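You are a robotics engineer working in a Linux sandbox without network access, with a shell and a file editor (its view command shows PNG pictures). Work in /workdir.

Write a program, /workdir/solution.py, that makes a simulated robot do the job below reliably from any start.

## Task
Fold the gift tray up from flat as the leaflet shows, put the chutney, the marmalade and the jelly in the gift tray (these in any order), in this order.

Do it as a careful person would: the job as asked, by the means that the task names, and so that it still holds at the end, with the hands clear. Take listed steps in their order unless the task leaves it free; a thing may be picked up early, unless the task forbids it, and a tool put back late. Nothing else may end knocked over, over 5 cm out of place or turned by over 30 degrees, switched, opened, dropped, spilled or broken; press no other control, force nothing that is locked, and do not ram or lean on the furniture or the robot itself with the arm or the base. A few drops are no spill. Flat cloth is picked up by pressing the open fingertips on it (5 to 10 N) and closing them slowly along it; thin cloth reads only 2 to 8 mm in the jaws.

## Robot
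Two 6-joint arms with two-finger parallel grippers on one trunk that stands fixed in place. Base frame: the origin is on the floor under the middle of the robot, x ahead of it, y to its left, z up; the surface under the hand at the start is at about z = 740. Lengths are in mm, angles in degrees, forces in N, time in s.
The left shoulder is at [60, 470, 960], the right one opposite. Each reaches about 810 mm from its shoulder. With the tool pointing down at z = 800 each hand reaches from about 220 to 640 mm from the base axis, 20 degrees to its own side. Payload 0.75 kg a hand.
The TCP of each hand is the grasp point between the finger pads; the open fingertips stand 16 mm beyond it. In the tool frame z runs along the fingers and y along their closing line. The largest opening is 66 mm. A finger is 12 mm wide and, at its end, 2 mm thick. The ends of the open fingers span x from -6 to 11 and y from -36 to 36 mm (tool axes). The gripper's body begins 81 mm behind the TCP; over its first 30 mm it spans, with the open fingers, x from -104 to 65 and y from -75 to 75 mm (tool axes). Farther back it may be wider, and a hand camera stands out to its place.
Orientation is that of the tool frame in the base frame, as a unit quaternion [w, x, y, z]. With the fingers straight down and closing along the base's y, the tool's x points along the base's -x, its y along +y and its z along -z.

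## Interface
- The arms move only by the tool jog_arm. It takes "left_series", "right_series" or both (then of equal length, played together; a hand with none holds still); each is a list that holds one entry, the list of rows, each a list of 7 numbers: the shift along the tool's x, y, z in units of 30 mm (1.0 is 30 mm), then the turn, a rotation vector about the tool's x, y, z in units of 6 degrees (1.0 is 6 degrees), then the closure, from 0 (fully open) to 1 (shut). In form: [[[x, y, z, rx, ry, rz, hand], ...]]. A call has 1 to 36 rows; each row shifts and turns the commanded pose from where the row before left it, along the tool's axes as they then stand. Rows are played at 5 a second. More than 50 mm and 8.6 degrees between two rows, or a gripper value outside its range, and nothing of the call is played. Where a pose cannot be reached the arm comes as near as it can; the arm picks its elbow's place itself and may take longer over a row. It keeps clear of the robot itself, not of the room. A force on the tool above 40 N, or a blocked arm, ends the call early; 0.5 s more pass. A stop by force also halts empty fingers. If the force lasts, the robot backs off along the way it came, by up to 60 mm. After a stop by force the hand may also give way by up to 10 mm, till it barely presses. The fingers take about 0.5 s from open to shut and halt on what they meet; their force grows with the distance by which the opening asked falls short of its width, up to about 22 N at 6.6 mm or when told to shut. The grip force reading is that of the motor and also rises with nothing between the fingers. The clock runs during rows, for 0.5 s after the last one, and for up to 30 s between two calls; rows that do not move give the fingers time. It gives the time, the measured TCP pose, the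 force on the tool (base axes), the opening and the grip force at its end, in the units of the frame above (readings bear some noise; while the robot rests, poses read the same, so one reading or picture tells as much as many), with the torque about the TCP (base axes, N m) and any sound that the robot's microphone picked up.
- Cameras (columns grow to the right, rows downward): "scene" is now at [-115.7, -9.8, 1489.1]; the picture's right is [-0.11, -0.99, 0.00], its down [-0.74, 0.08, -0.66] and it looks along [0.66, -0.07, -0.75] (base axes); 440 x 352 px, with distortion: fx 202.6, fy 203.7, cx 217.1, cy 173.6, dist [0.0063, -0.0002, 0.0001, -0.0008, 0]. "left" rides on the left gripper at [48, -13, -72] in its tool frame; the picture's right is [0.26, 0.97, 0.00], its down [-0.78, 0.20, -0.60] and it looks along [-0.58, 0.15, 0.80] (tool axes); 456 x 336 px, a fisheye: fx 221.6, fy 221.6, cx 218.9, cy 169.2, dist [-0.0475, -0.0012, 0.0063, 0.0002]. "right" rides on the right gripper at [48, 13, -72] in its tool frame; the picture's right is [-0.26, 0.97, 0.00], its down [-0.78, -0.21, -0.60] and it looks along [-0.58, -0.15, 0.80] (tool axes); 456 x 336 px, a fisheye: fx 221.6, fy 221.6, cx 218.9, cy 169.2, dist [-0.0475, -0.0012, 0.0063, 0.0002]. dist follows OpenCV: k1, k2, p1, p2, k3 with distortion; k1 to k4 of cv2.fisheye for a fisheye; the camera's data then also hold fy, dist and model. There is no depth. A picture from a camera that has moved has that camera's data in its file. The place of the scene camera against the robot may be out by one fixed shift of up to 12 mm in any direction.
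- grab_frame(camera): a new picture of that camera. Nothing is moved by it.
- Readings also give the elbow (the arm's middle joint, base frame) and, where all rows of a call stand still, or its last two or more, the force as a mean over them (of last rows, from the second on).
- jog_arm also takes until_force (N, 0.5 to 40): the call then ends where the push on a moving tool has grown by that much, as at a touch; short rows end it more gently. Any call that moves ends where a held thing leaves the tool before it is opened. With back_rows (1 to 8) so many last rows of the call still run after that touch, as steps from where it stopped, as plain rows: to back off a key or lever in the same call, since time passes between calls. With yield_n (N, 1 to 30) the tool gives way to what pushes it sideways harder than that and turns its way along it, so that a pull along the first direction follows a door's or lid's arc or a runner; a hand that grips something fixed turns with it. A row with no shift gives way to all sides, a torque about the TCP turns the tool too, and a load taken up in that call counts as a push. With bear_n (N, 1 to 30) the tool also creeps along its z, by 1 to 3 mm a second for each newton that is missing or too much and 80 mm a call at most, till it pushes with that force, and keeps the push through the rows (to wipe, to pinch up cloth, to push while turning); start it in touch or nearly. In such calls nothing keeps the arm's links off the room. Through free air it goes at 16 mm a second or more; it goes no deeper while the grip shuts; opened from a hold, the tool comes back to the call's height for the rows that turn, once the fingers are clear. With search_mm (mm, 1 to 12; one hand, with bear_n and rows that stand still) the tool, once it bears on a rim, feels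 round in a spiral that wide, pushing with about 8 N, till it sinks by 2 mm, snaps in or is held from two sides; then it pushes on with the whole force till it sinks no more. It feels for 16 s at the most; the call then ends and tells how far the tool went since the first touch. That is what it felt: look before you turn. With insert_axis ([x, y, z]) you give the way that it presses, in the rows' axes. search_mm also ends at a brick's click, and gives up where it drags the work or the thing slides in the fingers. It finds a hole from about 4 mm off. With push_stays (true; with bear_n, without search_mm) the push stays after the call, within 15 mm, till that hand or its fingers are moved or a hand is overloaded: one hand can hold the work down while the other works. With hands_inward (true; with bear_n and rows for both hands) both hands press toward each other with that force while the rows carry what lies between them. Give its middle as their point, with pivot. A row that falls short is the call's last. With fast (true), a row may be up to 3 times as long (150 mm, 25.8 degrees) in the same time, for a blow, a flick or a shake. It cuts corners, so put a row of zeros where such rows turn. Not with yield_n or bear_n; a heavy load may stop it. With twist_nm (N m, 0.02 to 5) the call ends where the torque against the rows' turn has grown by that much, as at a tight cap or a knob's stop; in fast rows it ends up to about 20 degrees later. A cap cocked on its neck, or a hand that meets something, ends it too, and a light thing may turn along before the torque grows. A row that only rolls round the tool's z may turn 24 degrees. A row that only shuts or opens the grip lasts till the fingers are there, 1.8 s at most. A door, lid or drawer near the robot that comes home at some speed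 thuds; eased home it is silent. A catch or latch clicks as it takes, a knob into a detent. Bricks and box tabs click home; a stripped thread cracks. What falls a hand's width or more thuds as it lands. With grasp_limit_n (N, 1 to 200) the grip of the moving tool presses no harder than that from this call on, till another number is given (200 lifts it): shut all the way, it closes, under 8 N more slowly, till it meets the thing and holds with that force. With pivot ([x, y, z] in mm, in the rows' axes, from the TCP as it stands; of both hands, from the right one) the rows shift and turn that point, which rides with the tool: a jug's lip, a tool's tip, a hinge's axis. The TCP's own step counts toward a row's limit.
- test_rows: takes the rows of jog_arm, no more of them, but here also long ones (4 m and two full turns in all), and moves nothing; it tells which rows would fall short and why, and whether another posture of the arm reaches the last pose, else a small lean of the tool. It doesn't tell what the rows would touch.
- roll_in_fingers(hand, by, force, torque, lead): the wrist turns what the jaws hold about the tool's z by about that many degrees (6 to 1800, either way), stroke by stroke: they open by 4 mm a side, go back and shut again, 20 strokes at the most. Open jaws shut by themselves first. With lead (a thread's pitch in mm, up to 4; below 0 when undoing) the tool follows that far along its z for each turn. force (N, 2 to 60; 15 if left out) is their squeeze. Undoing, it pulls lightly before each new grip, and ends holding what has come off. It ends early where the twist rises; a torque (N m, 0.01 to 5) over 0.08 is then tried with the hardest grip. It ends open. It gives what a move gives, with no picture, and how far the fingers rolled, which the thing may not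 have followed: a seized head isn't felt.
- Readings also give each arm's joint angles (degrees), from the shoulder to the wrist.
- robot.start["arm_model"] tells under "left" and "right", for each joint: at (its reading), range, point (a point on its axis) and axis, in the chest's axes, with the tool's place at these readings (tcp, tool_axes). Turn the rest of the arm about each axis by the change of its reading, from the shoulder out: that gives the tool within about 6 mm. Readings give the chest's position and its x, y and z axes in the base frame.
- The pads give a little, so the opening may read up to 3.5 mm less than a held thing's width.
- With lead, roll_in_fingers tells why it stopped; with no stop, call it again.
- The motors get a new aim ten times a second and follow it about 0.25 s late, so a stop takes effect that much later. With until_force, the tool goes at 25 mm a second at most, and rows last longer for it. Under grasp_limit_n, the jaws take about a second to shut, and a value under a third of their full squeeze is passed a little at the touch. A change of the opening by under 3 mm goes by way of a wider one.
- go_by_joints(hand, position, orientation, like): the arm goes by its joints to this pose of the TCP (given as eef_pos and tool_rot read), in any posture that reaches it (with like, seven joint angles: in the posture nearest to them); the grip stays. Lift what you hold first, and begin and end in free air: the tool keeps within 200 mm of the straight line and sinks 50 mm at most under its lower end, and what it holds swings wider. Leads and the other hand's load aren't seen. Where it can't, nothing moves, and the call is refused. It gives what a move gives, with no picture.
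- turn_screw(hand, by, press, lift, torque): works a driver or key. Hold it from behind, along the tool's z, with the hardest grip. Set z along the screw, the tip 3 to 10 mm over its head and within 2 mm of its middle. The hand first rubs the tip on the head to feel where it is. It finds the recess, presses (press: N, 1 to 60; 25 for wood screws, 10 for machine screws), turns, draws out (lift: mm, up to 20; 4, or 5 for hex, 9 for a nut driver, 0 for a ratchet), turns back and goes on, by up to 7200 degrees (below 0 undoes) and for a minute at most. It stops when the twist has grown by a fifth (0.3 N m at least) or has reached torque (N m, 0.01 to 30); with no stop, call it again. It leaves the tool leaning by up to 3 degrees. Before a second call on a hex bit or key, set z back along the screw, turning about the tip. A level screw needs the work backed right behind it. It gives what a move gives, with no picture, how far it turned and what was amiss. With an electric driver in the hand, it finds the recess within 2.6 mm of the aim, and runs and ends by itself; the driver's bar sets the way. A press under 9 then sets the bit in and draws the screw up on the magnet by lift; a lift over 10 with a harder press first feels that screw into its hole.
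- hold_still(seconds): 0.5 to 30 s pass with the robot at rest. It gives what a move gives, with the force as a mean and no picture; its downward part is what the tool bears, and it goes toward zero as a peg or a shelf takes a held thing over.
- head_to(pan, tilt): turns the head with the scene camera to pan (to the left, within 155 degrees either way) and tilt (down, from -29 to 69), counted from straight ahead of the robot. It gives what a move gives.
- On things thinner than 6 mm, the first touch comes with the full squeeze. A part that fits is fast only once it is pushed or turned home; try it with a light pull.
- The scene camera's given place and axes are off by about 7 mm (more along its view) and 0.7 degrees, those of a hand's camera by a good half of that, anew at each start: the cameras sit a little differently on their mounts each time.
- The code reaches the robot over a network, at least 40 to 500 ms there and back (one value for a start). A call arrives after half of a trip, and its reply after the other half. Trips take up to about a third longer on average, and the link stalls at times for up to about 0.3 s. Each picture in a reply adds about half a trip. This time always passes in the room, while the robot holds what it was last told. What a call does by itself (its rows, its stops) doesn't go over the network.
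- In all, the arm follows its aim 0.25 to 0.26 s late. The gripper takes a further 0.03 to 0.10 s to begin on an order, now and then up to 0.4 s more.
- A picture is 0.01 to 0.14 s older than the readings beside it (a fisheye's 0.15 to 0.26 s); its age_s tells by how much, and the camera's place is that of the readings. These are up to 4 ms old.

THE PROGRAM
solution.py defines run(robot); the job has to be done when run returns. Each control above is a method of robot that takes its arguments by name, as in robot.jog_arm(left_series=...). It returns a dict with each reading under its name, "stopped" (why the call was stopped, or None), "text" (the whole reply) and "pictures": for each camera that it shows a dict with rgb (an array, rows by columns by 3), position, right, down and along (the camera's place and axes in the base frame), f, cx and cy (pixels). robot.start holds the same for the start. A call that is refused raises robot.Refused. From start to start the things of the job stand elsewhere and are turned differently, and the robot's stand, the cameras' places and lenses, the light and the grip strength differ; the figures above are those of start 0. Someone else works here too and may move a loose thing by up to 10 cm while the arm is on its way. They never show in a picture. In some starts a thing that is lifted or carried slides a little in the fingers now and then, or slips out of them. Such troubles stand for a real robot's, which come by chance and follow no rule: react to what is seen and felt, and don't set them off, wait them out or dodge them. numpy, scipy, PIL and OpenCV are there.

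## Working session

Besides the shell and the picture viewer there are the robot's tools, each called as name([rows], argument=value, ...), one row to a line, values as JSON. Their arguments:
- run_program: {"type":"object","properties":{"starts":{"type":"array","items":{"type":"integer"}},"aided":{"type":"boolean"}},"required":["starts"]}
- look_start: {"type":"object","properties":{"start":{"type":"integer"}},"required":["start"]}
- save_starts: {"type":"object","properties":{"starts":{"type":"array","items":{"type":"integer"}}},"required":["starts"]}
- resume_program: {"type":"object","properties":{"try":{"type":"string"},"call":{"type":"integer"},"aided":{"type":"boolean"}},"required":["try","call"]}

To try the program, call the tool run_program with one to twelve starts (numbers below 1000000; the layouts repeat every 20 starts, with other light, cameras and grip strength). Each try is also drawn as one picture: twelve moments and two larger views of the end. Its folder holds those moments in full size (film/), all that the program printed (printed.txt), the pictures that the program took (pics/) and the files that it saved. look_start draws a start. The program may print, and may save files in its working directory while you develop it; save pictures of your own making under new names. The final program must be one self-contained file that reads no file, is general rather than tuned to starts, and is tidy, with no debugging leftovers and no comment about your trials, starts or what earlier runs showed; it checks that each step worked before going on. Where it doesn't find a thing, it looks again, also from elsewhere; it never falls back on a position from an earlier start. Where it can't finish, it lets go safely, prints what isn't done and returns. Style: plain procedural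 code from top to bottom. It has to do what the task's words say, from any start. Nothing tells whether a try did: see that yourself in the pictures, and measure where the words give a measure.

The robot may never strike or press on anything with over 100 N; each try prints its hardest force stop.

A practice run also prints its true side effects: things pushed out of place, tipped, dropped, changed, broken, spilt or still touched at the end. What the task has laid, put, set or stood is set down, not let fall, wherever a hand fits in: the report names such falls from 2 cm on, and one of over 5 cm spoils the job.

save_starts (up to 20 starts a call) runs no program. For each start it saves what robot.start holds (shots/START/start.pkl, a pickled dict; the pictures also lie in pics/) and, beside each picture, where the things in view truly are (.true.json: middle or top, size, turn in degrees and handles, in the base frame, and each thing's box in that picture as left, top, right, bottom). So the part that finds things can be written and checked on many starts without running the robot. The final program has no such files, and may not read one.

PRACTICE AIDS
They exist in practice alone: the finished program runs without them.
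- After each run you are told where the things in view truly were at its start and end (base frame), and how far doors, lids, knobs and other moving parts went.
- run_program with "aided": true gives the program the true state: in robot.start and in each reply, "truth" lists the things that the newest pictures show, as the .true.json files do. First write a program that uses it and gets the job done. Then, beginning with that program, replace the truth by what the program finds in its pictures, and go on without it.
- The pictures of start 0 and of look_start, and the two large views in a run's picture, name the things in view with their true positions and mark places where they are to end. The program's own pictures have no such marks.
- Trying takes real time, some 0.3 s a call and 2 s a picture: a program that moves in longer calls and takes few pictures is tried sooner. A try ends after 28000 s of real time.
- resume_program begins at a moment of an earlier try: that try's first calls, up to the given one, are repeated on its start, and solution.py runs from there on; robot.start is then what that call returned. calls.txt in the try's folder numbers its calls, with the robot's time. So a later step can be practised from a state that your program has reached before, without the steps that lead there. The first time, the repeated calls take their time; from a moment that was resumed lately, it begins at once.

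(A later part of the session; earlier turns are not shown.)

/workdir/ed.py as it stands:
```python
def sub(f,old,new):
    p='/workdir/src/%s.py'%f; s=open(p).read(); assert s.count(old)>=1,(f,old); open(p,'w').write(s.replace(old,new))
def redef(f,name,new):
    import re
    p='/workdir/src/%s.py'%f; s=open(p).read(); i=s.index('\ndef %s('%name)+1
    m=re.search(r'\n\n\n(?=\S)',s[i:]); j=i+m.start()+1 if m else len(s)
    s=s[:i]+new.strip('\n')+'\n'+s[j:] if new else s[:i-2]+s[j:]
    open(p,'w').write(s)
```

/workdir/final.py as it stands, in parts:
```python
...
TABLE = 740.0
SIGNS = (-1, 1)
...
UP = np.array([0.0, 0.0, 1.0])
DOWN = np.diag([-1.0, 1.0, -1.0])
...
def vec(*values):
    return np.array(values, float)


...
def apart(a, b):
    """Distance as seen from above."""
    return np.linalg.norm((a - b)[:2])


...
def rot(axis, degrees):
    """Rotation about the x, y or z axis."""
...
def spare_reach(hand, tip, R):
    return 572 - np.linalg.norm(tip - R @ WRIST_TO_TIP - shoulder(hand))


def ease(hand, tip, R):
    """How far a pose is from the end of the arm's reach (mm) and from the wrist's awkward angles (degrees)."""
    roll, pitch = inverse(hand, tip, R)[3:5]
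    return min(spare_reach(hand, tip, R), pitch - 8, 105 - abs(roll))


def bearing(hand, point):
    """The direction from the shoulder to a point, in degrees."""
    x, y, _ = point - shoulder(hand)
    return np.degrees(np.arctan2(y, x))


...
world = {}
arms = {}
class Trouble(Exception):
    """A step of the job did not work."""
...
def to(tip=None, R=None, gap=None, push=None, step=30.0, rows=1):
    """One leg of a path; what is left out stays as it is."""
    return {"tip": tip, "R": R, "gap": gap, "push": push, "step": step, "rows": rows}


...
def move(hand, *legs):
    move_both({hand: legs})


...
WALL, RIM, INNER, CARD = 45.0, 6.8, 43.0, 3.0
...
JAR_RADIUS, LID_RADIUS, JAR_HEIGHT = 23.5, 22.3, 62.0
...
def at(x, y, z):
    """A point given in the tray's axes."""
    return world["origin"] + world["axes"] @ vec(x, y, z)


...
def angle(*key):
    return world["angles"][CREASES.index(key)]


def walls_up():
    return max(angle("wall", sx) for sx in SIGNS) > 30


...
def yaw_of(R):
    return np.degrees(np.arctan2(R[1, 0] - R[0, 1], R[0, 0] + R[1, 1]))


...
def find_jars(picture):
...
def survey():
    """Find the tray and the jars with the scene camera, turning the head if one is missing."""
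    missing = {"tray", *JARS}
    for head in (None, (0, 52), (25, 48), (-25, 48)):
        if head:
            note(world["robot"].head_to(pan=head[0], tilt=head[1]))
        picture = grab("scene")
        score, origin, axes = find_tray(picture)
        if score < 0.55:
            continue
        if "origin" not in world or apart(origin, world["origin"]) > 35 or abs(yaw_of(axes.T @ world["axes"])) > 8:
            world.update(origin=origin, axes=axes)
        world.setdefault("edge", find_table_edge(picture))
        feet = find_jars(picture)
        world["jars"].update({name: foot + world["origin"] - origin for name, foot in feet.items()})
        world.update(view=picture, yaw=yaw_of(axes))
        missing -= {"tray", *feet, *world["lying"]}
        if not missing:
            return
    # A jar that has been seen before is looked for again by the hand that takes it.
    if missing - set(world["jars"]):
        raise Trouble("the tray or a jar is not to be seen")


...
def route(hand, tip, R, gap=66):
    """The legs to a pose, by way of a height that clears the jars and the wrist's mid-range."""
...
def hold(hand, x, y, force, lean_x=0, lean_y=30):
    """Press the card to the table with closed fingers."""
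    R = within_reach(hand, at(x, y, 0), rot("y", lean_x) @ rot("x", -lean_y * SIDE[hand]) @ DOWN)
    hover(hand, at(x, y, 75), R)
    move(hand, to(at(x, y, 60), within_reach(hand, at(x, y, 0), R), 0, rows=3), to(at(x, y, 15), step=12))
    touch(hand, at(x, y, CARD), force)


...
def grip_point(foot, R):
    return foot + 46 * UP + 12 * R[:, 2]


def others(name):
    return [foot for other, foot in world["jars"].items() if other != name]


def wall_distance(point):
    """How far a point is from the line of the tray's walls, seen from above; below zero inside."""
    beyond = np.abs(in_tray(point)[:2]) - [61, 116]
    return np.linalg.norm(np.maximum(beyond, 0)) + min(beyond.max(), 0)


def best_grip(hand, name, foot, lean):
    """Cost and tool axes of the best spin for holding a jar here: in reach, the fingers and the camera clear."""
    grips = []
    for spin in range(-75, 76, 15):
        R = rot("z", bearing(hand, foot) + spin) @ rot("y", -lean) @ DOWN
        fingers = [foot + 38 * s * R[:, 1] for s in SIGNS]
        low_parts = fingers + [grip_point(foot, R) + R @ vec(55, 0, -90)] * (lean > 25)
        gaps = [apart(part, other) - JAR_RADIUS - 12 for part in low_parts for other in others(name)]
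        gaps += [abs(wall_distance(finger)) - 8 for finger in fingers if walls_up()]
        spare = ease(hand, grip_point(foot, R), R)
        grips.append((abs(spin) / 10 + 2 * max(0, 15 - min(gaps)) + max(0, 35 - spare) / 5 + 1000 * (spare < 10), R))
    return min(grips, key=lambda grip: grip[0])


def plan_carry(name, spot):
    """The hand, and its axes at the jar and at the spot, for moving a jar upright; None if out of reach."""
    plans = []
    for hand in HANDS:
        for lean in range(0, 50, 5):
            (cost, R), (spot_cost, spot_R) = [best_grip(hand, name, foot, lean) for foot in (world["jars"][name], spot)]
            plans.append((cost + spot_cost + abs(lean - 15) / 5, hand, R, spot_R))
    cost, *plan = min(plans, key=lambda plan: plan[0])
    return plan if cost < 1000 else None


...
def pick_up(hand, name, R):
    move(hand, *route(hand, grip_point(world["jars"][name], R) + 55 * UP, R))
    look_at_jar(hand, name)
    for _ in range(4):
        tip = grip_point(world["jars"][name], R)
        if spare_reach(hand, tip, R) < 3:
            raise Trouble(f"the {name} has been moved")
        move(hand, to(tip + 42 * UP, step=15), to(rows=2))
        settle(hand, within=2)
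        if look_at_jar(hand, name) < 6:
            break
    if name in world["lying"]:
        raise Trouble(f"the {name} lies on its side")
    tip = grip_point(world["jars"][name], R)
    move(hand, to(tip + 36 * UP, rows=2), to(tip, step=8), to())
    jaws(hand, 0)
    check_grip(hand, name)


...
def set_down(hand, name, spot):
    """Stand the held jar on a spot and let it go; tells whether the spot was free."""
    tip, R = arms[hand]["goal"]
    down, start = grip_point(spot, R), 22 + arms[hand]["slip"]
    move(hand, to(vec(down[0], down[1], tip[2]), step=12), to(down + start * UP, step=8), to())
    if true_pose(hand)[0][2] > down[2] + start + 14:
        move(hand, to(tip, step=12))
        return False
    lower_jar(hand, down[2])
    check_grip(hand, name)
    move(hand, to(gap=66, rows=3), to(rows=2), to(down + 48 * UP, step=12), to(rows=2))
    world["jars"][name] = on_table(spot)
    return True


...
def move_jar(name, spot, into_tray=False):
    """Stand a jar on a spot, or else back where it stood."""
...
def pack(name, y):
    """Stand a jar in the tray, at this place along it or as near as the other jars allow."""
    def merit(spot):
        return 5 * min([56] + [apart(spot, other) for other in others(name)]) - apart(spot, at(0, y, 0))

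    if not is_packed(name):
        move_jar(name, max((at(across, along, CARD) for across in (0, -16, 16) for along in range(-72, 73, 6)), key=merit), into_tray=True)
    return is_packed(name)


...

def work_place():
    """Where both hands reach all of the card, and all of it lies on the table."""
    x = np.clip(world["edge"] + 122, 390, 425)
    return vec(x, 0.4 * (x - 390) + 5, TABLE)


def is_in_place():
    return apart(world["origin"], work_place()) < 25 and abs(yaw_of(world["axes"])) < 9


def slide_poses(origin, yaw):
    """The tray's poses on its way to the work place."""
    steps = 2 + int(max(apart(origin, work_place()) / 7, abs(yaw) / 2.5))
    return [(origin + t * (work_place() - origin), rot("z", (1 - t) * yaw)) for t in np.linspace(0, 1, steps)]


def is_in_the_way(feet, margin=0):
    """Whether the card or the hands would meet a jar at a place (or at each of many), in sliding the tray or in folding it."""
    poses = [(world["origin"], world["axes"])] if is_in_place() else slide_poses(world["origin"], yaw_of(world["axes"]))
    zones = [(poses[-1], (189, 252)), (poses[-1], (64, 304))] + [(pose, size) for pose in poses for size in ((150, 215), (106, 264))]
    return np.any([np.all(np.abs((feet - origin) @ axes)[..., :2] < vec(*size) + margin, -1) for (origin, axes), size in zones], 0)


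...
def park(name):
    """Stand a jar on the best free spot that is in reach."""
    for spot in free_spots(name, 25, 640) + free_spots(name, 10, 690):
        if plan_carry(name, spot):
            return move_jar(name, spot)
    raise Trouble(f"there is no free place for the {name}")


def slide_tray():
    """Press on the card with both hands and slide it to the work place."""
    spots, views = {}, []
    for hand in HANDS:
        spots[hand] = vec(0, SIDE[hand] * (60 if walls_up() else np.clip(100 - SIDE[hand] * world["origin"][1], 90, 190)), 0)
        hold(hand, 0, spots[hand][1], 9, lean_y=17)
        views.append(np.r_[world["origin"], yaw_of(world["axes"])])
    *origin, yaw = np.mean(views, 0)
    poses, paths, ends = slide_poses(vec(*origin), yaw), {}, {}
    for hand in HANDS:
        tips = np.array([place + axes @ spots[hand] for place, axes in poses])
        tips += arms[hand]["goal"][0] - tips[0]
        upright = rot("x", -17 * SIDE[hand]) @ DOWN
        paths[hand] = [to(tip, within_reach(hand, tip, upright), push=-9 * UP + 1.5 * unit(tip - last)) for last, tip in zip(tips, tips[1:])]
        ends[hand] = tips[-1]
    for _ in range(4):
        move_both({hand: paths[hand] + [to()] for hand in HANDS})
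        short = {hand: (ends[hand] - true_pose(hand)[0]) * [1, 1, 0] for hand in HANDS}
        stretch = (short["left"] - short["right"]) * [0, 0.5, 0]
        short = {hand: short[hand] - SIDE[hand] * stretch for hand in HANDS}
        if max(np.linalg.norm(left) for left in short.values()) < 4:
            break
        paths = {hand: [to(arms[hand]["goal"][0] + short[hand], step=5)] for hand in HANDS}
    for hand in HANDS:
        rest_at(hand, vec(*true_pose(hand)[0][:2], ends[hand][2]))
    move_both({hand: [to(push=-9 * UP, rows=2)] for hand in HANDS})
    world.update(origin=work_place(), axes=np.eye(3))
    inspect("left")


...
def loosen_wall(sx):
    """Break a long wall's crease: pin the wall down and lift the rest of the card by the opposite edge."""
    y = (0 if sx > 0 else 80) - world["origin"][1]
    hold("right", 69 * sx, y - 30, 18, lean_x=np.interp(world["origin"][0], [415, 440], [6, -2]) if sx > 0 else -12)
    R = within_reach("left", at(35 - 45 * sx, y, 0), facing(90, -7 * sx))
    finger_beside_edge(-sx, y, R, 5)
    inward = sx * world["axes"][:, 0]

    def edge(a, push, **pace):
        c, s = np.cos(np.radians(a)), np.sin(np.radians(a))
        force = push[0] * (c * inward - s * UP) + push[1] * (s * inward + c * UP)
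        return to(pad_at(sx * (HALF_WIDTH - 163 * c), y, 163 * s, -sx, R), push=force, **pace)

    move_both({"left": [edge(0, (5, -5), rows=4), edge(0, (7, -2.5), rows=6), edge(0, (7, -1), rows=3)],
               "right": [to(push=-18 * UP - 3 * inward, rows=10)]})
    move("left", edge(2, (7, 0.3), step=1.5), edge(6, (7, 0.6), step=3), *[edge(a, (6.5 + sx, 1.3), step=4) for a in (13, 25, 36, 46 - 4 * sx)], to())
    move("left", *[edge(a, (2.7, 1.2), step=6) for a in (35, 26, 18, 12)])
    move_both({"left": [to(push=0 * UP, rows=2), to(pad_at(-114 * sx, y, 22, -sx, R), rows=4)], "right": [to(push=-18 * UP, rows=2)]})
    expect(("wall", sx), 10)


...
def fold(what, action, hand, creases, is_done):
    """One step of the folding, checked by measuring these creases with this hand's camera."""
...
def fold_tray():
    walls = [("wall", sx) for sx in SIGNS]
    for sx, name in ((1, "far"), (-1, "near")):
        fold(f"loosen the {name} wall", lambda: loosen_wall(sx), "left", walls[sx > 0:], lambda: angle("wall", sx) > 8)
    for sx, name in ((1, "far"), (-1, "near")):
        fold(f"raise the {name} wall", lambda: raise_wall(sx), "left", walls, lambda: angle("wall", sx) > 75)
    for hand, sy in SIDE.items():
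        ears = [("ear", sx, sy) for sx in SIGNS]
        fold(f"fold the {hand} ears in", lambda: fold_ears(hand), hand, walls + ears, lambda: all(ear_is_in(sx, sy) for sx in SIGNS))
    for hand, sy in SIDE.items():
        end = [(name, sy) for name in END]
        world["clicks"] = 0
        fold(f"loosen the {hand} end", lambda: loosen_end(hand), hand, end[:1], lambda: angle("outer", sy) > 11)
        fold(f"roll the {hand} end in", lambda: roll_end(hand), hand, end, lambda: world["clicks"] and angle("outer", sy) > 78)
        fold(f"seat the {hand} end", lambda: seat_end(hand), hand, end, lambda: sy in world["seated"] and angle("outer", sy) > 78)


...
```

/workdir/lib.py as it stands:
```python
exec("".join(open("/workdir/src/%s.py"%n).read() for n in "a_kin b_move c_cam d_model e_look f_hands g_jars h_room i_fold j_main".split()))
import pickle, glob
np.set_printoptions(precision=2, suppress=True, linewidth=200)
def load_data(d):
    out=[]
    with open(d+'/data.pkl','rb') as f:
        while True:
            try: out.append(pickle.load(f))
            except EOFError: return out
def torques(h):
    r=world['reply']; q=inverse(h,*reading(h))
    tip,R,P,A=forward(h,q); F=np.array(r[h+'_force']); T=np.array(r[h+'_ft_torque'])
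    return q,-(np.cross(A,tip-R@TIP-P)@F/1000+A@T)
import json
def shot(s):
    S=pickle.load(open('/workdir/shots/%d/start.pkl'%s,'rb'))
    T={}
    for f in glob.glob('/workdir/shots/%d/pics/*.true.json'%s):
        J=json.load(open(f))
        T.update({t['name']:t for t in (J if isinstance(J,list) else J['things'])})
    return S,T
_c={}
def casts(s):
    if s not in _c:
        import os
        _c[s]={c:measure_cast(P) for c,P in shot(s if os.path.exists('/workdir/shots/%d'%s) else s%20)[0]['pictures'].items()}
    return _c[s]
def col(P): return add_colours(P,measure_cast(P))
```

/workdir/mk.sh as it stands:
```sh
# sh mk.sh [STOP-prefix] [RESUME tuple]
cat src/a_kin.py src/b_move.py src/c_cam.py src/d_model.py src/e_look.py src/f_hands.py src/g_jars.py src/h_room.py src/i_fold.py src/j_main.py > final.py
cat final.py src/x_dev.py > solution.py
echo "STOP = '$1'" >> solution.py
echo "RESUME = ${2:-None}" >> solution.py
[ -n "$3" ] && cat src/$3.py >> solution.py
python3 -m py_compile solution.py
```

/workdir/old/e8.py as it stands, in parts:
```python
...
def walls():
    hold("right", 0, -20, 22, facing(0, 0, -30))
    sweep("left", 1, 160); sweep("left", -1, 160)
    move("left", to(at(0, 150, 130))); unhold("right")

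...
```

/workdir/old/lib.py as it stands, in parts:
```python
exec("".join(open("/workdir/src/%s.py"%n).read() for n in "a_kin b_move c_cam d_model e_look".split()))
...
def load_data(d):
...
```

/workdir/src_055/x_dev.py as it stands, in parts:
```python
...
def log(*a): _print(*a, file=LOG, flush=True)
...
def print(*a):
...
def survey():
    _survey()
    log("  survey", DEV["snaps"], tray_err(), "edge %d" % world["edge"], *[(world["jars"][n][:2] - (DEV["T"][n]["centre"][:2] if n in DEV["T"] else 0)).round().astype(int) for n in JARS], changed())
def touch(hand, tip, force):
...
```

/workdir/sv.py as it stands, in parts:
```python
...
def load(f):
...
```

```bash
cd /workdir; python3 - <<'EOF'
from ed import *
sub('j_main','''    for sx, name in ((1, "far"), (-1, "near")):
        fold(f"loosen the {name} wall", lambda: loosen_wall(sx), "left", walls[sx > 0:], lambda: angle("wall", sx) > 8)
''','''    fold("loosen the far wall", lambda: loosen_wall(1), "left", walls[1:], lambda: angle("wall", 1) > 8)
    fold("loosen the near wall", lambda: loosen_wall(-1), "left", walls, lambda: angle("wall", -1) > 3)
''')
redef('h_room','work_place','''
def work_place():
    """Where both hands reach all of the card: with a strip of table before it or, where that is too far off, jutting out."""
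    edge = world["origin"][0] - world["depth"]
    x = max(390, edge + 124) if world["edge"] < 303 else edge + 88
    return vec(x, 0.4 * (x - 390) + 5, TABLE)
''')
redef('h_room','is_in_place','''
def is_in_place():
    # A finger can't lift the card's edge where that lies flush with the table's.
    liftable = walls_up() or world["depth"] > 113 or 76 < world["depth"] < 98
    return liftable and apart(world["origin"], work_place()) < 25 and abs(yaw_of(world["axes"])) < 9
''')
redef('h_room','slide_poses','''
def slide_poses():
    """The tray's poses on its way to the work place."""
    origin, yaw = world["origin"], yaw_of(world["axes"])
    steps = 2 + int(max(apart(origin, work_place()) / 7, abs(yaw) / 2.5))
    return [(origin + t * (work_place() - origin), rot("z", (1 - t) * yaw)) for t in np.linspace(0, 1, steps)]
''')
sub('h_room','else slide_poses(world["origin"], yaw_of(world["axes"]))','else slide_poses()')
sub('h_room','''    poses, paths, ends = slide_poses(vec(*origin), yaw), {}, {}
''','''    world.update(origin=vec(*origin), axes=rot("z", yaw))
    poses, paths, ends = slide_poses(), {}, {}
''')
sub('e_look','''        feet = find_jars(picture)
        world["jars"].update({name: foot + world["origin"] - origin for name, foot in feet.items()})
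        world.update(view=picture, yaw=yaw_of(axes))
''','''        feet = {name: foot + world["origin"] - origin for name, foot in find_jars(picture).items()}
        world["jars"].update({name: foot for name, foot in feet.items() if apart(foot, world["jars"].get(name, 0 * UP)) > 25})
        world.update(view=picture, yaw=yaw_of(axes), depth=origin[0] - world["edge"])
''')
sub('e_look','"""Find the tray and the jars with the scene camera, turning the head if one is missing."""','"""Find the tray and the jars with the scene camera, turning the head if one is missing; small shifts are left to the hands."""')
redef('g_jars','best_grip','''
def best_grip(hand, name, foot, lean):
    """Cost and tool axes of the best spin for holding a jar here: in reach, the fingers and the camera clear."""
    grips = []
    for spin in range(-75, 76, 15):
        R = rot("z", bearing(hand, foot) + spin) @ rot("y", -lean) @ DOWN
        fingers, camera = [foot + 38 * s * R[:, 1] for s in SIGNS], grip_point(foot, R) + R @ vec(55, 0, -90)
        gaps = [apart(part, other) - JAR_RADIUS - 12 for part in fingers + [camera] * (lean > 25) for other in others(name)]
        gaps += [abs(wall_distance(finger)) - 8 for finger in fingers if walls_up()]
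        spare = ease(hand, grip_point(foot, R), R)
        fouls = lean > 45 and min(wall_distance(foot), wall_distance(camera), *[apart(camera, other) - JAR_RADIUS for other in others(name)]) < 45
        grips.append((abs(spin) / 10 + 2 * max(0, 15 - min(gaps)) + max(0, 35 - spare) / 5 + 1000 * (spare < 10 or fouls), R))
    return min(grips, key=lambda grip: grip[0])
''')
sub('g_jars','for lean in range(0, 50, 5):','for lean in range(0, 70, 5):')
sub('g_jars','abs(lean - 15) / 5, hand','abs(lean - 15) / 5 + 4 * max(0, lean - 45), hand')
sub('g_jars','''def others(name):''','''def view_point(hand, foot, R):
    """Where the fingertips are just clear of a jar's lid and the camera is high enough to see it."""
    return grip_point(foot, R) + max(42, 67 - R[2] @ arms[hand]["camera"][0]) * UP


def others(name):''')
sub('g_jars','route(hand, grip_point(world["jars"][name], R) + 55 * UP, R)','route(hand, view_point(hand, world["jars"][name], R) + 13 * UP, R)')
sub('g_jars','''        tip = grip_point(world["jars"][name], R)
        if spare_reach(hand, tip, R) < 3:
            raise Trouble(f"the {name} has been moved")
        move(hand, to(tip + 42 * UP, step=15), to(rows=2))''','''        if spare_reach(hand, grip_point(world["jars"][name], R), R) < 3:
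            raise Trouble(f"the {name} is too far off for this grip")
        move(hand, to(view_point(hand, world["jars"][name], R), step=15), to(rows=2))''')
sub('g_jars','to(down + 48 * UP, step=12)','to(view_point(hand, spot, R) + 6 * UP, step=12)')
sub('g_jars','''        move_jar(name, max((at(across, along, CARD) for across in (0, -16, 16) for along in range(-72, 73, 6)), key=merit), into_tray=True)
''','''        spot = max((at(across, along, CARD) for across in (0, -16, 16) for along in range(-72, 73, 6)), key=merit)
        # The flat grip that reaches a far jar doesn't fit into the tray, so such a jar is fetched first.
        if not plan_carry(name, spot):
            park(name)
        move_jar(name, spot, into_tray=True)
''')
EOF
cat > t46.py <<'EOF'
from sv import *
from multiprocessing import Pool
def job(d):
    L=open(d+'/log.txt').read().split('== raise the near')[0]
    if int(re.search(r'edge (\d+)',L)[1])<255: return
    out=[]
    for n in re.findall(r'survey (\d+)',L):
        S=load(d+'/snap_%03d.pkl'%int(n)); world['robot'].head_to=lambda **k:{}
        try: survey()
        except Trouble: continue
        out.append('%d(%d)'%(world['depth'],S['T']['gift tray']['centre'][0]-world['depth']))
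    return d[5:],world['edge'],' '.join(out[:6])
if __name__=='__main__':
    for r in Pool(2).map(job,sorted(glob.glob('runs/04[1348]_*'))+glob.glob('runs/057*')):
        if r: print(*r)
EOF
python3 t46.py
```

```text
041_start100 267.86365925570544 212(279) 125(279) 128(279) 130(278)
041_start101 276.72856813699786 170(280) 123(279) 125(279) 129(279) 129(279)
041_start119 273.9831660111878 140(282) 120(281) 124(280) 123(281)
041_start16 336.7282033327165 150(329) 106(328) 105(329) 108(326) 106(328)
043_start144 270.97945761887917 190(282) 122(280) 125(279) 124(280)
043_start145 281.35212592398886 224(279) 135(278) 137(277) 135(278)
043_start156 336.1287647372698 148(331) 148(330) 147(331) 147(331) 147(331) 148(330)
044_start156 336.1350053702608 148(331) 106(329) 105(330) 105(330) 106(330) 105(330)
044_start160 279.5177658669374 210(281) 138(280) 128(280) 129(279) 128(280)
044_start161 272.89642361471914 170(280) 129(279) 122(279) 125(278) 124(279) 94(282)
044_start173 282.63708534892874 230(282) 136(280) 139(279) 137(280)
044_start179 271.74415824476336 142(280) 118(280) 121(280) 121(281)
048_start180 280.9065992989951 208(283) 141(283) 124(283) 126(283) 124(283)
048_start181 283.773288653664 172(278) 137(277) 129(278) 131(277) 128(279)
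048_start184 272.0605039476694 192(280) 122(280) 124(278) 123(278)
048_start185 260.9724053407882 222(281) 129(279) 133(278) 131(279) 126(280)
057_start236 325.94893019761423 148(331) 107(329) 106(329) 106(329) 106(329) 107(328)
```

```bash
cd /workdir; python3 - <<'EOF'
from ed import *
sub('h_room','edge + 88','edge + 92')
sub('h_room','76 < world["depth"] < 98','82 < world["depth"] < 100')
sub('i_fold','''    hold("right", 69 * sx, y - 30, 18, lean_x=np.interp(world["origin"][0], [415, 440], [6, -2]) if sx > 0 else -12)
''','''    if sx > 0:
        hold("right", 69, y - 30, 18, lean_x=np.interp(world["origin"][0], [415, 440], [6, -2]))
    else:
        hold("right", -np.clip(world["depth"] - 27, 63, 69), y - 30, 18, lean_x=-12)
''')
sub('x_dev','"edge %d" % world["edge"]','"depth %d" % world["depth"]')
EOF
sh mk.sh ""
```

```text
(no output)
```

run_program(starts=[236,216,156,256], aided=true)

```text
start 236: the program ran to its end; ended at 1167 s after 442 calls; force stops 1, the hardest at 40 N; side effects: none; picture: runs/058_start236/film.png
truly, at the start (base frame, mm): gift tray middle [479.0, -101.0, 741.0], turned -90.0 degrees; chutney middle [476.0, 433.0, 771.0], turned 82.0 degrees; gift tray inside top [483.0, -101.0, 743.0], turned -90.0 degrees; marmalade middle [663.0, -235.0, 771.0], turned 56.0 degrees; jelly middle [519.0, -345.0, 771.0], turned 169.0 degrees; gift tray right front ear middle [397.0, -243.0, 741.0], turned to 0.0 degrees (shut 90.0, open 0.0); gift tray right wall top middle [478.0, -270.0, 741.0], turned to -0.0 degrees (shut 90.0, open 0.0); gift tray right outer wall middle [478.0, -244.0, 741.0], turned to 0.0 degrees (shut 90.0, open 0.0); gift tray right inner wall middle [477.0, -295.0, 741.0],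 turned to -0.0 degrees (shut 90.0, open 0.0); gift tray left front ear middle [399.0, 43.0, 741.0], turned to -0.0 degrees (shut 90.0, open 0.0); gift tray right back ear middle [558.0, -244.0, 741.0], turned to -0.0 degrees (shut 90.0, open 0.0); gift tray left wall top middle [479.0, 69.0, 741.0], turned to -0.0 degrees (shut 90.0, open 0.0); gift tray left outer wall middle [479.0, 43.0, 741.0], turned to 0.0 degrees (shut 90.0, open 0.0); gift tray left inner wall middle [480.0, 94.0, 741.0], turned to -0.0 degrees (shut 90.0, open 0.0); gift tray front wall middle [397.0, -100.0, 741.0], turned to -0.0 degrees (shut 90.0, open 0.0); gift tray back wall middle [560.0, -101.0, 741.0], turned to -0.0 degrees (shut 90.0, open 0.0)
truly, at the end (base frame, mm): gift tray middle [431.0, 14.0, 741.0], turned -95.0 degrees; chutney middle [437.0, 79.0, 774.0], turned 26.0 degrees; gift tray inside top [435.0, 14.0, 743.0], turned -95.0 degrees; marmalade middle [431.0, 14.0, 774.0], turned 86.0 degrees; jelly middle [426.0, -55.0, 774.0], turned -162.0 degrees; gift tray left front ear middle [407.0, 134.0, 763.0], turned to 89.5 degrees (shut 90.0, open 0.0); gift tray left wall top middle [441.0, 132.0, 787.0], turned to 84.0 degrees (shut 90.0, open 0.0); gift tray left outer wall middle [441.0, 135.0, 764.0], turned to 89.3 degrees (shut 90.0, open 0.0); gift tray right wall top middle [421.0, -103.0, 786.0], turned to 89.5 degrees (shut 90.0, open 0.0); gift tray left inner wall middle [441.0, 128.0, 765.0], turned to 95.0 degrees (shut 90.0, open 0.0); gift tray right outer wall middle [420.0, -106.0, 764.0], turned to 89.3 degrees (shut 90.0, open 0.0); gift tray right inner wall middle [421.0, -99.0, 764.0], turned to 89.6 degrees (shut 90.0, open 0.0); gift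 tray left back ear middle [476.0, 128.0, 764.0], turned to 89.5 degrees (shut 90.0, open 0.0); gift tray right back ear middle [455.0, -106.0, 764.0], turned to 89.5 degrees (shut 90.0, open 0.0)
truly, parts that move: gift tray right front ear turns from 90 (shut) to 0 (open) degrees: 0 at the start, -30.7 to 159.7 on the way, 89.5 at the end; gift tray right wall top turns from 90 (shut) to 0 (open) degrees: -0 at the start, -0.1 to 98.2 on the way, 89.5 at the end; gift tray right outer wall turns from 90 (shut) to 0 (open) degrees: 0 at the start, 0 to 90.5 on the way, 89.3 at the end; gift tray right inner wall turns from 90 (shut) to 0 (open) degrees: -0 at the start, -0 to 105.6 on the way, 89.6 at the end; gift tray left front ear turns from 90 (shut) to 0 (open) degrees: -0 at the start, -30.7 to 161 on the way, 89.5 at the end; gift tray right back ear turns from 90 (shut) to 0 (open) degrees: -0 at the start, -74.4 to 172 on the way, 89.5 at the end; gift tray left wall top turns from 90 (shut) to 0 (open) degrees: -0 at the start, -0.3 to 84.1 on the way, 84 at the end; gift tray left outer wall turns from 90 (shut) to 0 (open) degrees: 0 at the start, 0 to 90.5 on the way, 89.3 at the end
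raise the near wall: stopped in row 36 (left hand): the force on the tool passed its limit at 40 N (the readin
raise the near wall: the left camera doesn't make out the tray
raise the near wall: the left camera doesn't make out the tray
raise the near wall: the left camera doesn't make out the tray
raise the near wall: the left camera doesn't make out the tray
roll the left end in: not done yet
The tray is folded and holds the three jars.

start 216: the program ran to its end; ended at 961 s after 363 calls; force stops 0; side effects: none; picture: runs/058_start216/film.png
truly, at the start (base frame, mm): gift tray middle [479.0, -101.0, 741.0], turned -90.0 degrees; chutney middle [476.0, 433.0, 771.0], turned 82.0 degrees; gift tray inside top [483.0, -101.0, 743.0], turned -90.0 degrees; marmalade middle [663.0, -235.0, 771.0], turned 56.0 degrees; jelly middle [519.0, -345.0, 771.0], turned 169.0 degrees; gift tray right inner wall middle [477.0, -295.0, 741.0], turned to -0.0 degrees (shut 90.0, open 0.0); gift tray right wall top middle [478.0, -270.0, 741.0], turned to -0.0 degrees (shut 90.0, open 0.0); gift tray right outer wall middle [478.0, -244.0, 741.0], turned to 0.0 degrees (shut 90.0, open 0.0); gift tray left front ear middle [399.0, 43.0, 741.0], turned to -0.0 degrees (shut 90.0, open 0.0); gift tray right front ear middle [397.0, -243.0, 741.0], turned to 0.0 degrees (shut 90.0, open 0.0); gift tray right back ear middle [558.0, -244.0, 741.0], turned to -0.0 degrees (shut 90.0, open 0.0); gift tray left inner wall middle [480.0, 94.0, 741.0], turned to -0.0 degrees (shut 90.0, open 0.0); gift tray left wall top middle [479.0, 69.0, 741.0], turned to -0.0 degrees (shut 90.0, open 0.0); gift tray left outer wall middle [479.0, 43.0, 741.0],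 turned to 0.0 degrees (shut 90.0, open 0.0); gift tray front wall middle [397.0, -100.0, 741.0], turned to -0.0 degrees (shut 90.0, open 0.0); gift tray left back ear middle [560.0, 42.0, 741.0], turned to 0.0 degrees (shut 90.0, open 0.0)
truly, at the end (base frame, mm): gift tray middle [427.0, 21.0, 741.0], turned -91.0 degrees; chutney middle [428.0, 88.0, 774.0], turned 14.0 degrees; gift tray inside top [431.0, 20.0, 743.0], turned -91.0 degrees; marmalade middle [426.0, 23.0, 774.0], turned 83.0 degrees; jelly middle [423.0, -46.0, 774.0], turned -142.0 degrees; gift tray left wall top middle [430.0, 138.0, 786.0], turned to 91.8 degrees (shut 90.0, open 0.0); gift tray left front ear middle [396.0, 139.0, 763.0], turned to 89.5 degrees (shut 90.0, open 0.0); gift tray left outer wall middle [430.0, 142.0, 764.0], turned to 89.3 degrees (shut 90.0, open 0.0); gift tray left inner wall middle [430.0, 134.0, 764.0], turned to 87.2 degrees (shut 90.0, open 0.0); gift tray right wall top middle [425.0, -97.0, 786.0], turned to 89.2 degrees (shut 90.0, open 0.0); gift tray right outer wall middle [425.0, -101.0, 764.0], turned to 89.3 degrees (shut 90.0, open 0.0); gift tray right inner wall middle [425.0, -93.0, 764.0], turned to 89.9 degrees (shut 90.0, open 0.0); gift tray right back ear middle [459.0, -98.0, 764.0], turned to 89.5 degrees (shut 90.0, open 0.0)
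truly, parts that move: gift tray right inner wall turns from 90 (shut) to 0 (open) degrees: -0 at the start, -0 to 109.7 on the way, 89.9 at the end; gift tray right wall top turns from 90 (shut) to 0 (open) degrees: -0 at the start, -0 to 98.6 on the way, 89.2 at the end; gift tray right outer wall turns from 90 (shut) to 0 (open) degrees: 0 at the start, 0 to 89.9 on the way, 89.3 at the end; gift tray left front ear turns from 90 (shut) to 0 (open) degrees: -0 at the start, -77.5 to 172 on the way, 89.5 at the end; gift tray right front ear turns from 90 (shut) to 0 (open) degrees: 0 at the start, -77.5 to 171.3 on the way, 89.5 at the end; gift tray right back ear turns from 90 (shut) to 0 (open) degrees: -0 at the start, -73.6 to 172 on the way, 89.5 at the end; gift tray left inner wall turns from 90 (shut) to 0 (open) degrees: -0 at the start, -0 to 103.6 on the way, 87.2 at the end; gift tray left wall top turns from 90 (shut) to 0 (open) degrees: -0 at the start, -0.2 to 99.1 on the way, 91.8 at the end
put the marmalade in: the marmalade is too far off for this grip
put the marmalade in: the marmalade is too far off for this grip
The tray is folded and holds the three jars.

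start 156: the program ran to its end; ended at 873 s after 351 calls; force stops 0; side effects: none; picture: runs/058_start156/film.png
truly, at the start (base frame, mm): gift tray middle [479.0, -100.0, 741.0], turned -90.0 degrees; chutney middle [476.0, 433.0, 771.0], turned 82.0 degrees; gift tray inside top [483.0, -100.0, 743.0], turned -90.0 degrees; marmalade middle [663.0, -235.0, 771.0], turned 56.0 degrees; jelly middle [519.0, -344.0, 771.0], turned 169.0 degrees; gift tray left front ear middle [399.0, 43.0, 741.0], turned to -0.0 degrees (shut 90.0, open 0.0); gift tray right front ear middle [398.0, -243.0, 741.0], turned to 0.0 degrees (shut 90.0, open 0.0); gift tray left inner wall middle [480.0, 94.0, 741.0], turned to -0.0 degrees (shut 90.0, open 0.0); gift tray left wall top middle [479.0, 69.0, 741.0], turned to -0.0 degrees (shut 90.0, open 0.0); gift tray left outer wall middle [479.0, 43.0, 741.0], turned to 0.0 degrees (shut 90.0, open 0.0); gift tray front wall middle [397.0, -100.0, 741.0], turned to -0.0 degrees (shut 90.0, open 0.0); gift tray right outer wall middle [478.0, -244.0, 741.0], turned to 0.0 degrees (shut 90.0, open 0.0); gift tray right wall top middle [478.0, -270.0, 741.0], turned to -0.0 degrees (shut 90.0, open 0.0); gift tray right inner wall middle [478.0, -295.0, 741.0], turned to -0.0 degrees (shut 90.0, open 0.0); gift tray left back ear middle [560.0, 42.0, 741.0], turned to 0.0 degrees (shut 90.0, open 0.0); gift tray right back ear middle [558.0, -244.0, 741.0], turned to -0.0 degrees (shut 90.0, open 0.0)
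truly, at the end (base frame, mm): gift tray middle [427.0, 11.0, 741.0], turned -90.0 degrees; chutney middle [424.0, 76.0, 774.0], turned 43.0 degrees; gift tray inside top [431.0, 11.0, 743.0], turned -90.0 degrees; marmalade middle [426.0, 10.0, 774.0], turned 43.0 degrees; jelly middle [428.0, -54.0, 774.0], turned -158.0 degrees; gift tray left wall top middle [427.0, 128.0, 786.0], turned to 90.2 degrees (shut 90.0, open 0.0); gift tray left front ear middle [393.0, 128.0, 763.0], turned to 89.5 degrees (shut 90.0, open 0.0); gift tray left outer wall middle [427.0, 132.0, 764.0], turned to 89.3 degrees (shut 90.0, open 0.0); gift tray right wall top middle [427.0, -107.0, 786.0], turned to 93.1 degrees (shut 90.0, open 0.0); gift tray left inner wall middle [427.0, 125.0, 764.0], turned to 88.9 degrees (shut 90.0, open 0.0); gift tray right outer wall middle [427.0, -110.0, 764.0], turned to 89.3 degrees (shut 90.0, open 0.0); gift tray right inner wall middle [427.0, -103.0, 764.0], turned to 85.9 degrees (shut 90.0, open 0.0); gift tray right back ear middle [462.0, -107.0, 764.0], turned to 89.5 degrees (shut 90.0, open 0.0)
truly, parts that move: gift tray left front ear turns from 90 (shut) to 0 (open) degrees: -0 at the start, -76.1 to 169.2 on the way, 89.5 at the end; gift tray right front ear turns from 90 (shut) to 0 (open) degrees: 0 at the start, -76.1 to 165.5 on the way, 89.5 at the end; gift tray left inner wall turns from 90 (shut) to 0 (open) degrees: -0 at the start, -0.2 to 110.3 on the way, 88.9 at the end; gift tray left wall top turns from 90 (shut) to 0 (open) degrees: -0 at the start, -0.1 to 97.9 on the way, 90.2 at the end; gift tray left outer wall turns from 90 (shut) to 0 (open) degrees: 0 at the start, 0 to 90.1 on the way, 89.3 at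 the end; gift tray front wall turns from 90 (shut) to 0 (open) degrees: -0 at the start, -0 to 160.2 on the way, 89.5 at the end; gift tray right outer wall turns from 90 (shut) to 0 (open) degrees: 0 at the start, 0 to 89.9 on the way, 89.3 at the end; gift tray right wall top turns from 90 (shut) to 0 (open) degrees: -0 at the start, -0.1 to 98.2 on the way, 93.1 at the end
put the marmalade in: the marmalade is too far off for this grip
The tray is folded and holds the three jars.

start 256: the program ran to its end; ended at 403 s after 202 calls; force stops 1, the hardest at 40 N; side effects: none; picture: runs/058_start256/film.png
truly, at the start (base frame, mm): gift tray middle [479.0, -100.0, 741.0], turned -90.0 degrees; chutney middle [476.0, 433.0, 771.0], turned 82.0 degrees; gift tray inside top [483.0, -100.0, 743.0], turned -90.0 degrees; marmalade middle [663.0, -235.0, 771.0], turned 56.0 degrees; jelly middle [519.0, -344.0, 771.0], turned 169.0 degrees; gift tray left front ear middle [399.0, 43.0, 741.0], turned to -0.0 degrees (shut 90.0, open 0.0); gift tray front wall middle [397.0, -100.0, 741.0], turned to -0.0 degrees (shut 90.0, open 0.0); gift tray left outer wall middle [479.0, 43.0, 741.0], turned to 0.0 degrees (shut 90.0, open 0.0); gift tray left wall top middle [479.0, 69.0, 741.0], turned to -0.0 degrees (shut 90.0, open 0.0); gift tray left inner wall middle [480.0, 94.0, 741.0], turned to -0.0 degrees (shut 90.0, open 0.0); gift tray left back ear middle [560.0, 42.0, 741.0], turned to 0.0 degrees (shut 90.0, open 0.0); gift tray back wall middle [560.0, -101.0, 741.0], turned to -0.0 degrees (shut 90.0, open 0.0); gift tray right front ear middle [398.0, -243.0, 741.0], turned to 0.0 degrees (shut 90.0, open 0.0)
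truly, at the end (base frame, mm): gift tray middle [452.0, 11.0, 741.0], turned -97.0 degrees; chutney middle [476.0, 433.0, 771.0], turned 82.0 degrees; gift tray inside top [456.0, 11.0, 743.0], turned -97.0 degrees; marmalade middle [652.0, -274.0, 771.0], turned 51.0 degrees; jelly middle [625.0, -344.0, 771.0], turned 165.0 degrees; gift tray left front ear middle [401.0, 161.0, 761.0], turned to -17.1 degrees (shut 90.0, open 0.0); gift tray front wall middle [390.0, 19.0, 764.0], turned to 81.6 degrees (shut 90.0, open 0.0); gift tray left outer wall middle [470.0, 154.0, 742.0], turned to 0.0 degrees (shut 90.0, open 0.0); gift tray left wall top middle [473.0, 179.0, 742.0], turned to -0.0 degrees (shut 90.0, open 0.0); gift tray back wall middle [513.0, 3.0, 764.0], turned to 83.6 degrees (shut 90.0, open 0.0); gift tray left back ear middle [543.0, 140.0, 761.0], turned to -30.7 degrees (shut 90.0, open 0.0); gift tray left inner wall middle [476.0, 204.0, 742.0], turned to 0.0 degrees (shut 90.0, open 0.0); gift tray right front ear middle [365.0, -121.0, 761.0], turned to -17.1 degrees (shut 90.0, open 0.0); gift tray right outer wall middle [434.0, -131.0, 742.0], turned to 0.1 degrees (shut 90.0, open 0.0); gift tray right back ear middle [509.0, -136.0, 761.0], turned to -32.8 degrees (shut 90.0, open 0.0); gift tray right wall top middle [431.0, -157.0, 742.0], turned to -0.0 degrees (shut 90.0, open 0.0)
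truly, parts that move: gift tray left front ear turns from 90 (shut) to 0 (open) degrees: -0 at the start, -39.9 to 0.3 on the way, -17.1 at the end; gift tray front wall turns from 90 (shut) to 0 (open) degrees: -0 at the start, -0.1 to 148.6 on the way, 81.6 at the end; gift tray left outer wall turns from 90 (shut) to 0 (open) degrees: 0 at the start, 0 to 2.4 on the way, 0 at the end; gift tray left wall top turns from 90 (shut) to 0 (open) degrees: -0 at the start, -0.3 to -0 on the way, -0 at the end; gift tray left inner wall turns from 90 (shut) to 0 (open) degrees: -0 at the start, -0 to 0.3 on the way, 0 at the end; gift tray left back ear turns from 90 (shut) to 0 (open) degrees: 0 at the start, -65.3 to 0.1 on the way, -30.7 at the end; gift tray back wall turns from 90 (shut) to 0 (open) degrees: -0 at the start, -0 to 158.3 on the way, 83.6 at the end; gift tray right front ear turns from 90 (shut) to 0 (open) degrees: 0 at the start, -39.9 to 0.8 on the way, -17.1 at the end
raise the near wall: stopped in row 36 (left hand): the force on the tool passed its limit at 40 N (the readin
raise the near wall: the left camera doesn't make out the tray
raise the near wall: the left camera doesn't make out the tray
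raise the near wall: the left camera doesn't make out the tray
raise the near wall: the left camera doesn't make out the tray
raise the near wall: the left camera doesn't make out the tray
Stopped: could not raise the near wall. Not done: folding the tray, putting the chutney in, putting the marmal
```

```bash
cd /workdir && ls && ls runs 2>/dev/null | tail -10; wc -l src/*.py; cat lg.sh; cat mk.sh
```

```text
__pycache__
col.npy
col.py
dry.py
e.py
ed.py
ends.py
final.py
fing.py
fing2.py
geo.py
jarsnaps.pkl
jl.py
lg.sh
lib.py
ly.py
lying.pkl
mk.sh
mont.py
old
ortho.py
pics
pv.py
r1.txt
r2.txt
rect.py
runs
sc.py
shots
solution.py
src
src_037
src_040
src_043
src_048
src_055
start0
sv.py
sysid.py
sysid2.py
t1.py
t10.py
t11.py
t12.py
t13.py
t14.py
t15.py
t16.py
t17.py
t18.py
t19.py
t2.py
t20.py
t21.py
t22.py
t23.py
t24.py
t25.py
t26.py
t27.py
t28.py
t29.py
t3.py
t30.py
t31.py
t32.py
t33.py
t34.py
t35.py
t36.py
t37.py
t38.py
t39.py
t4.py
t40.py
t41.py
t42.py
t43.py
t44.py
t45.py
t46.py
t5.py
t6.py
t7.py
t8.py
t9.py
top.py
top2.py
v
056_start219
056_start233
056_start236
056_start237
056_start239
057_start236
058_start156
058_start216
058_start236
058_start256
  131 src/a_kin.py
  174 src/b_move.py
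   45 src/c_cam.py
  209 src/d_model.py
  292 src/e_look.py
   82 src/f_hands.py
  220 src/g_jars.py
  106 src/h_room.py
  165 src/i_fold.py
   86 src/j_main.py
  115 src/x_dev.py
   10 src/y1.py
   10 src/y2.py
   30 src/y3.py
    8 src/y4.py
 1683 total
# sh lg.sh RUN_startS "from-regex" nlines
awk "/$2/,0" runs/$1/log.txt | grep -v "look_round\|survey\|hover:\|hold:\|touch:\|take_stock\|let_go\|inspect:\|finger_bes" | cut -c1-${4:-130} | head -$3
# sh mk.sh [STOP-prefix] [RESUME tuple]
cat src/a_kin.py src/b_move.py src/c_cam.py src/d_model.py src/e_look.py src/f_hands.py src/g_jars.py src/h_room.py src/i_fold.py src/j_main.py > final.py
cat final.py src/x_dev.py > solution.py
echo "STOP = '$1'" >> solution.py
echo "RESUME = ${2:-None}" >> solution.py
[ -n "$3" ] && cat src/$3.py >> solution.py
python3 -m py_compile solution.py
```

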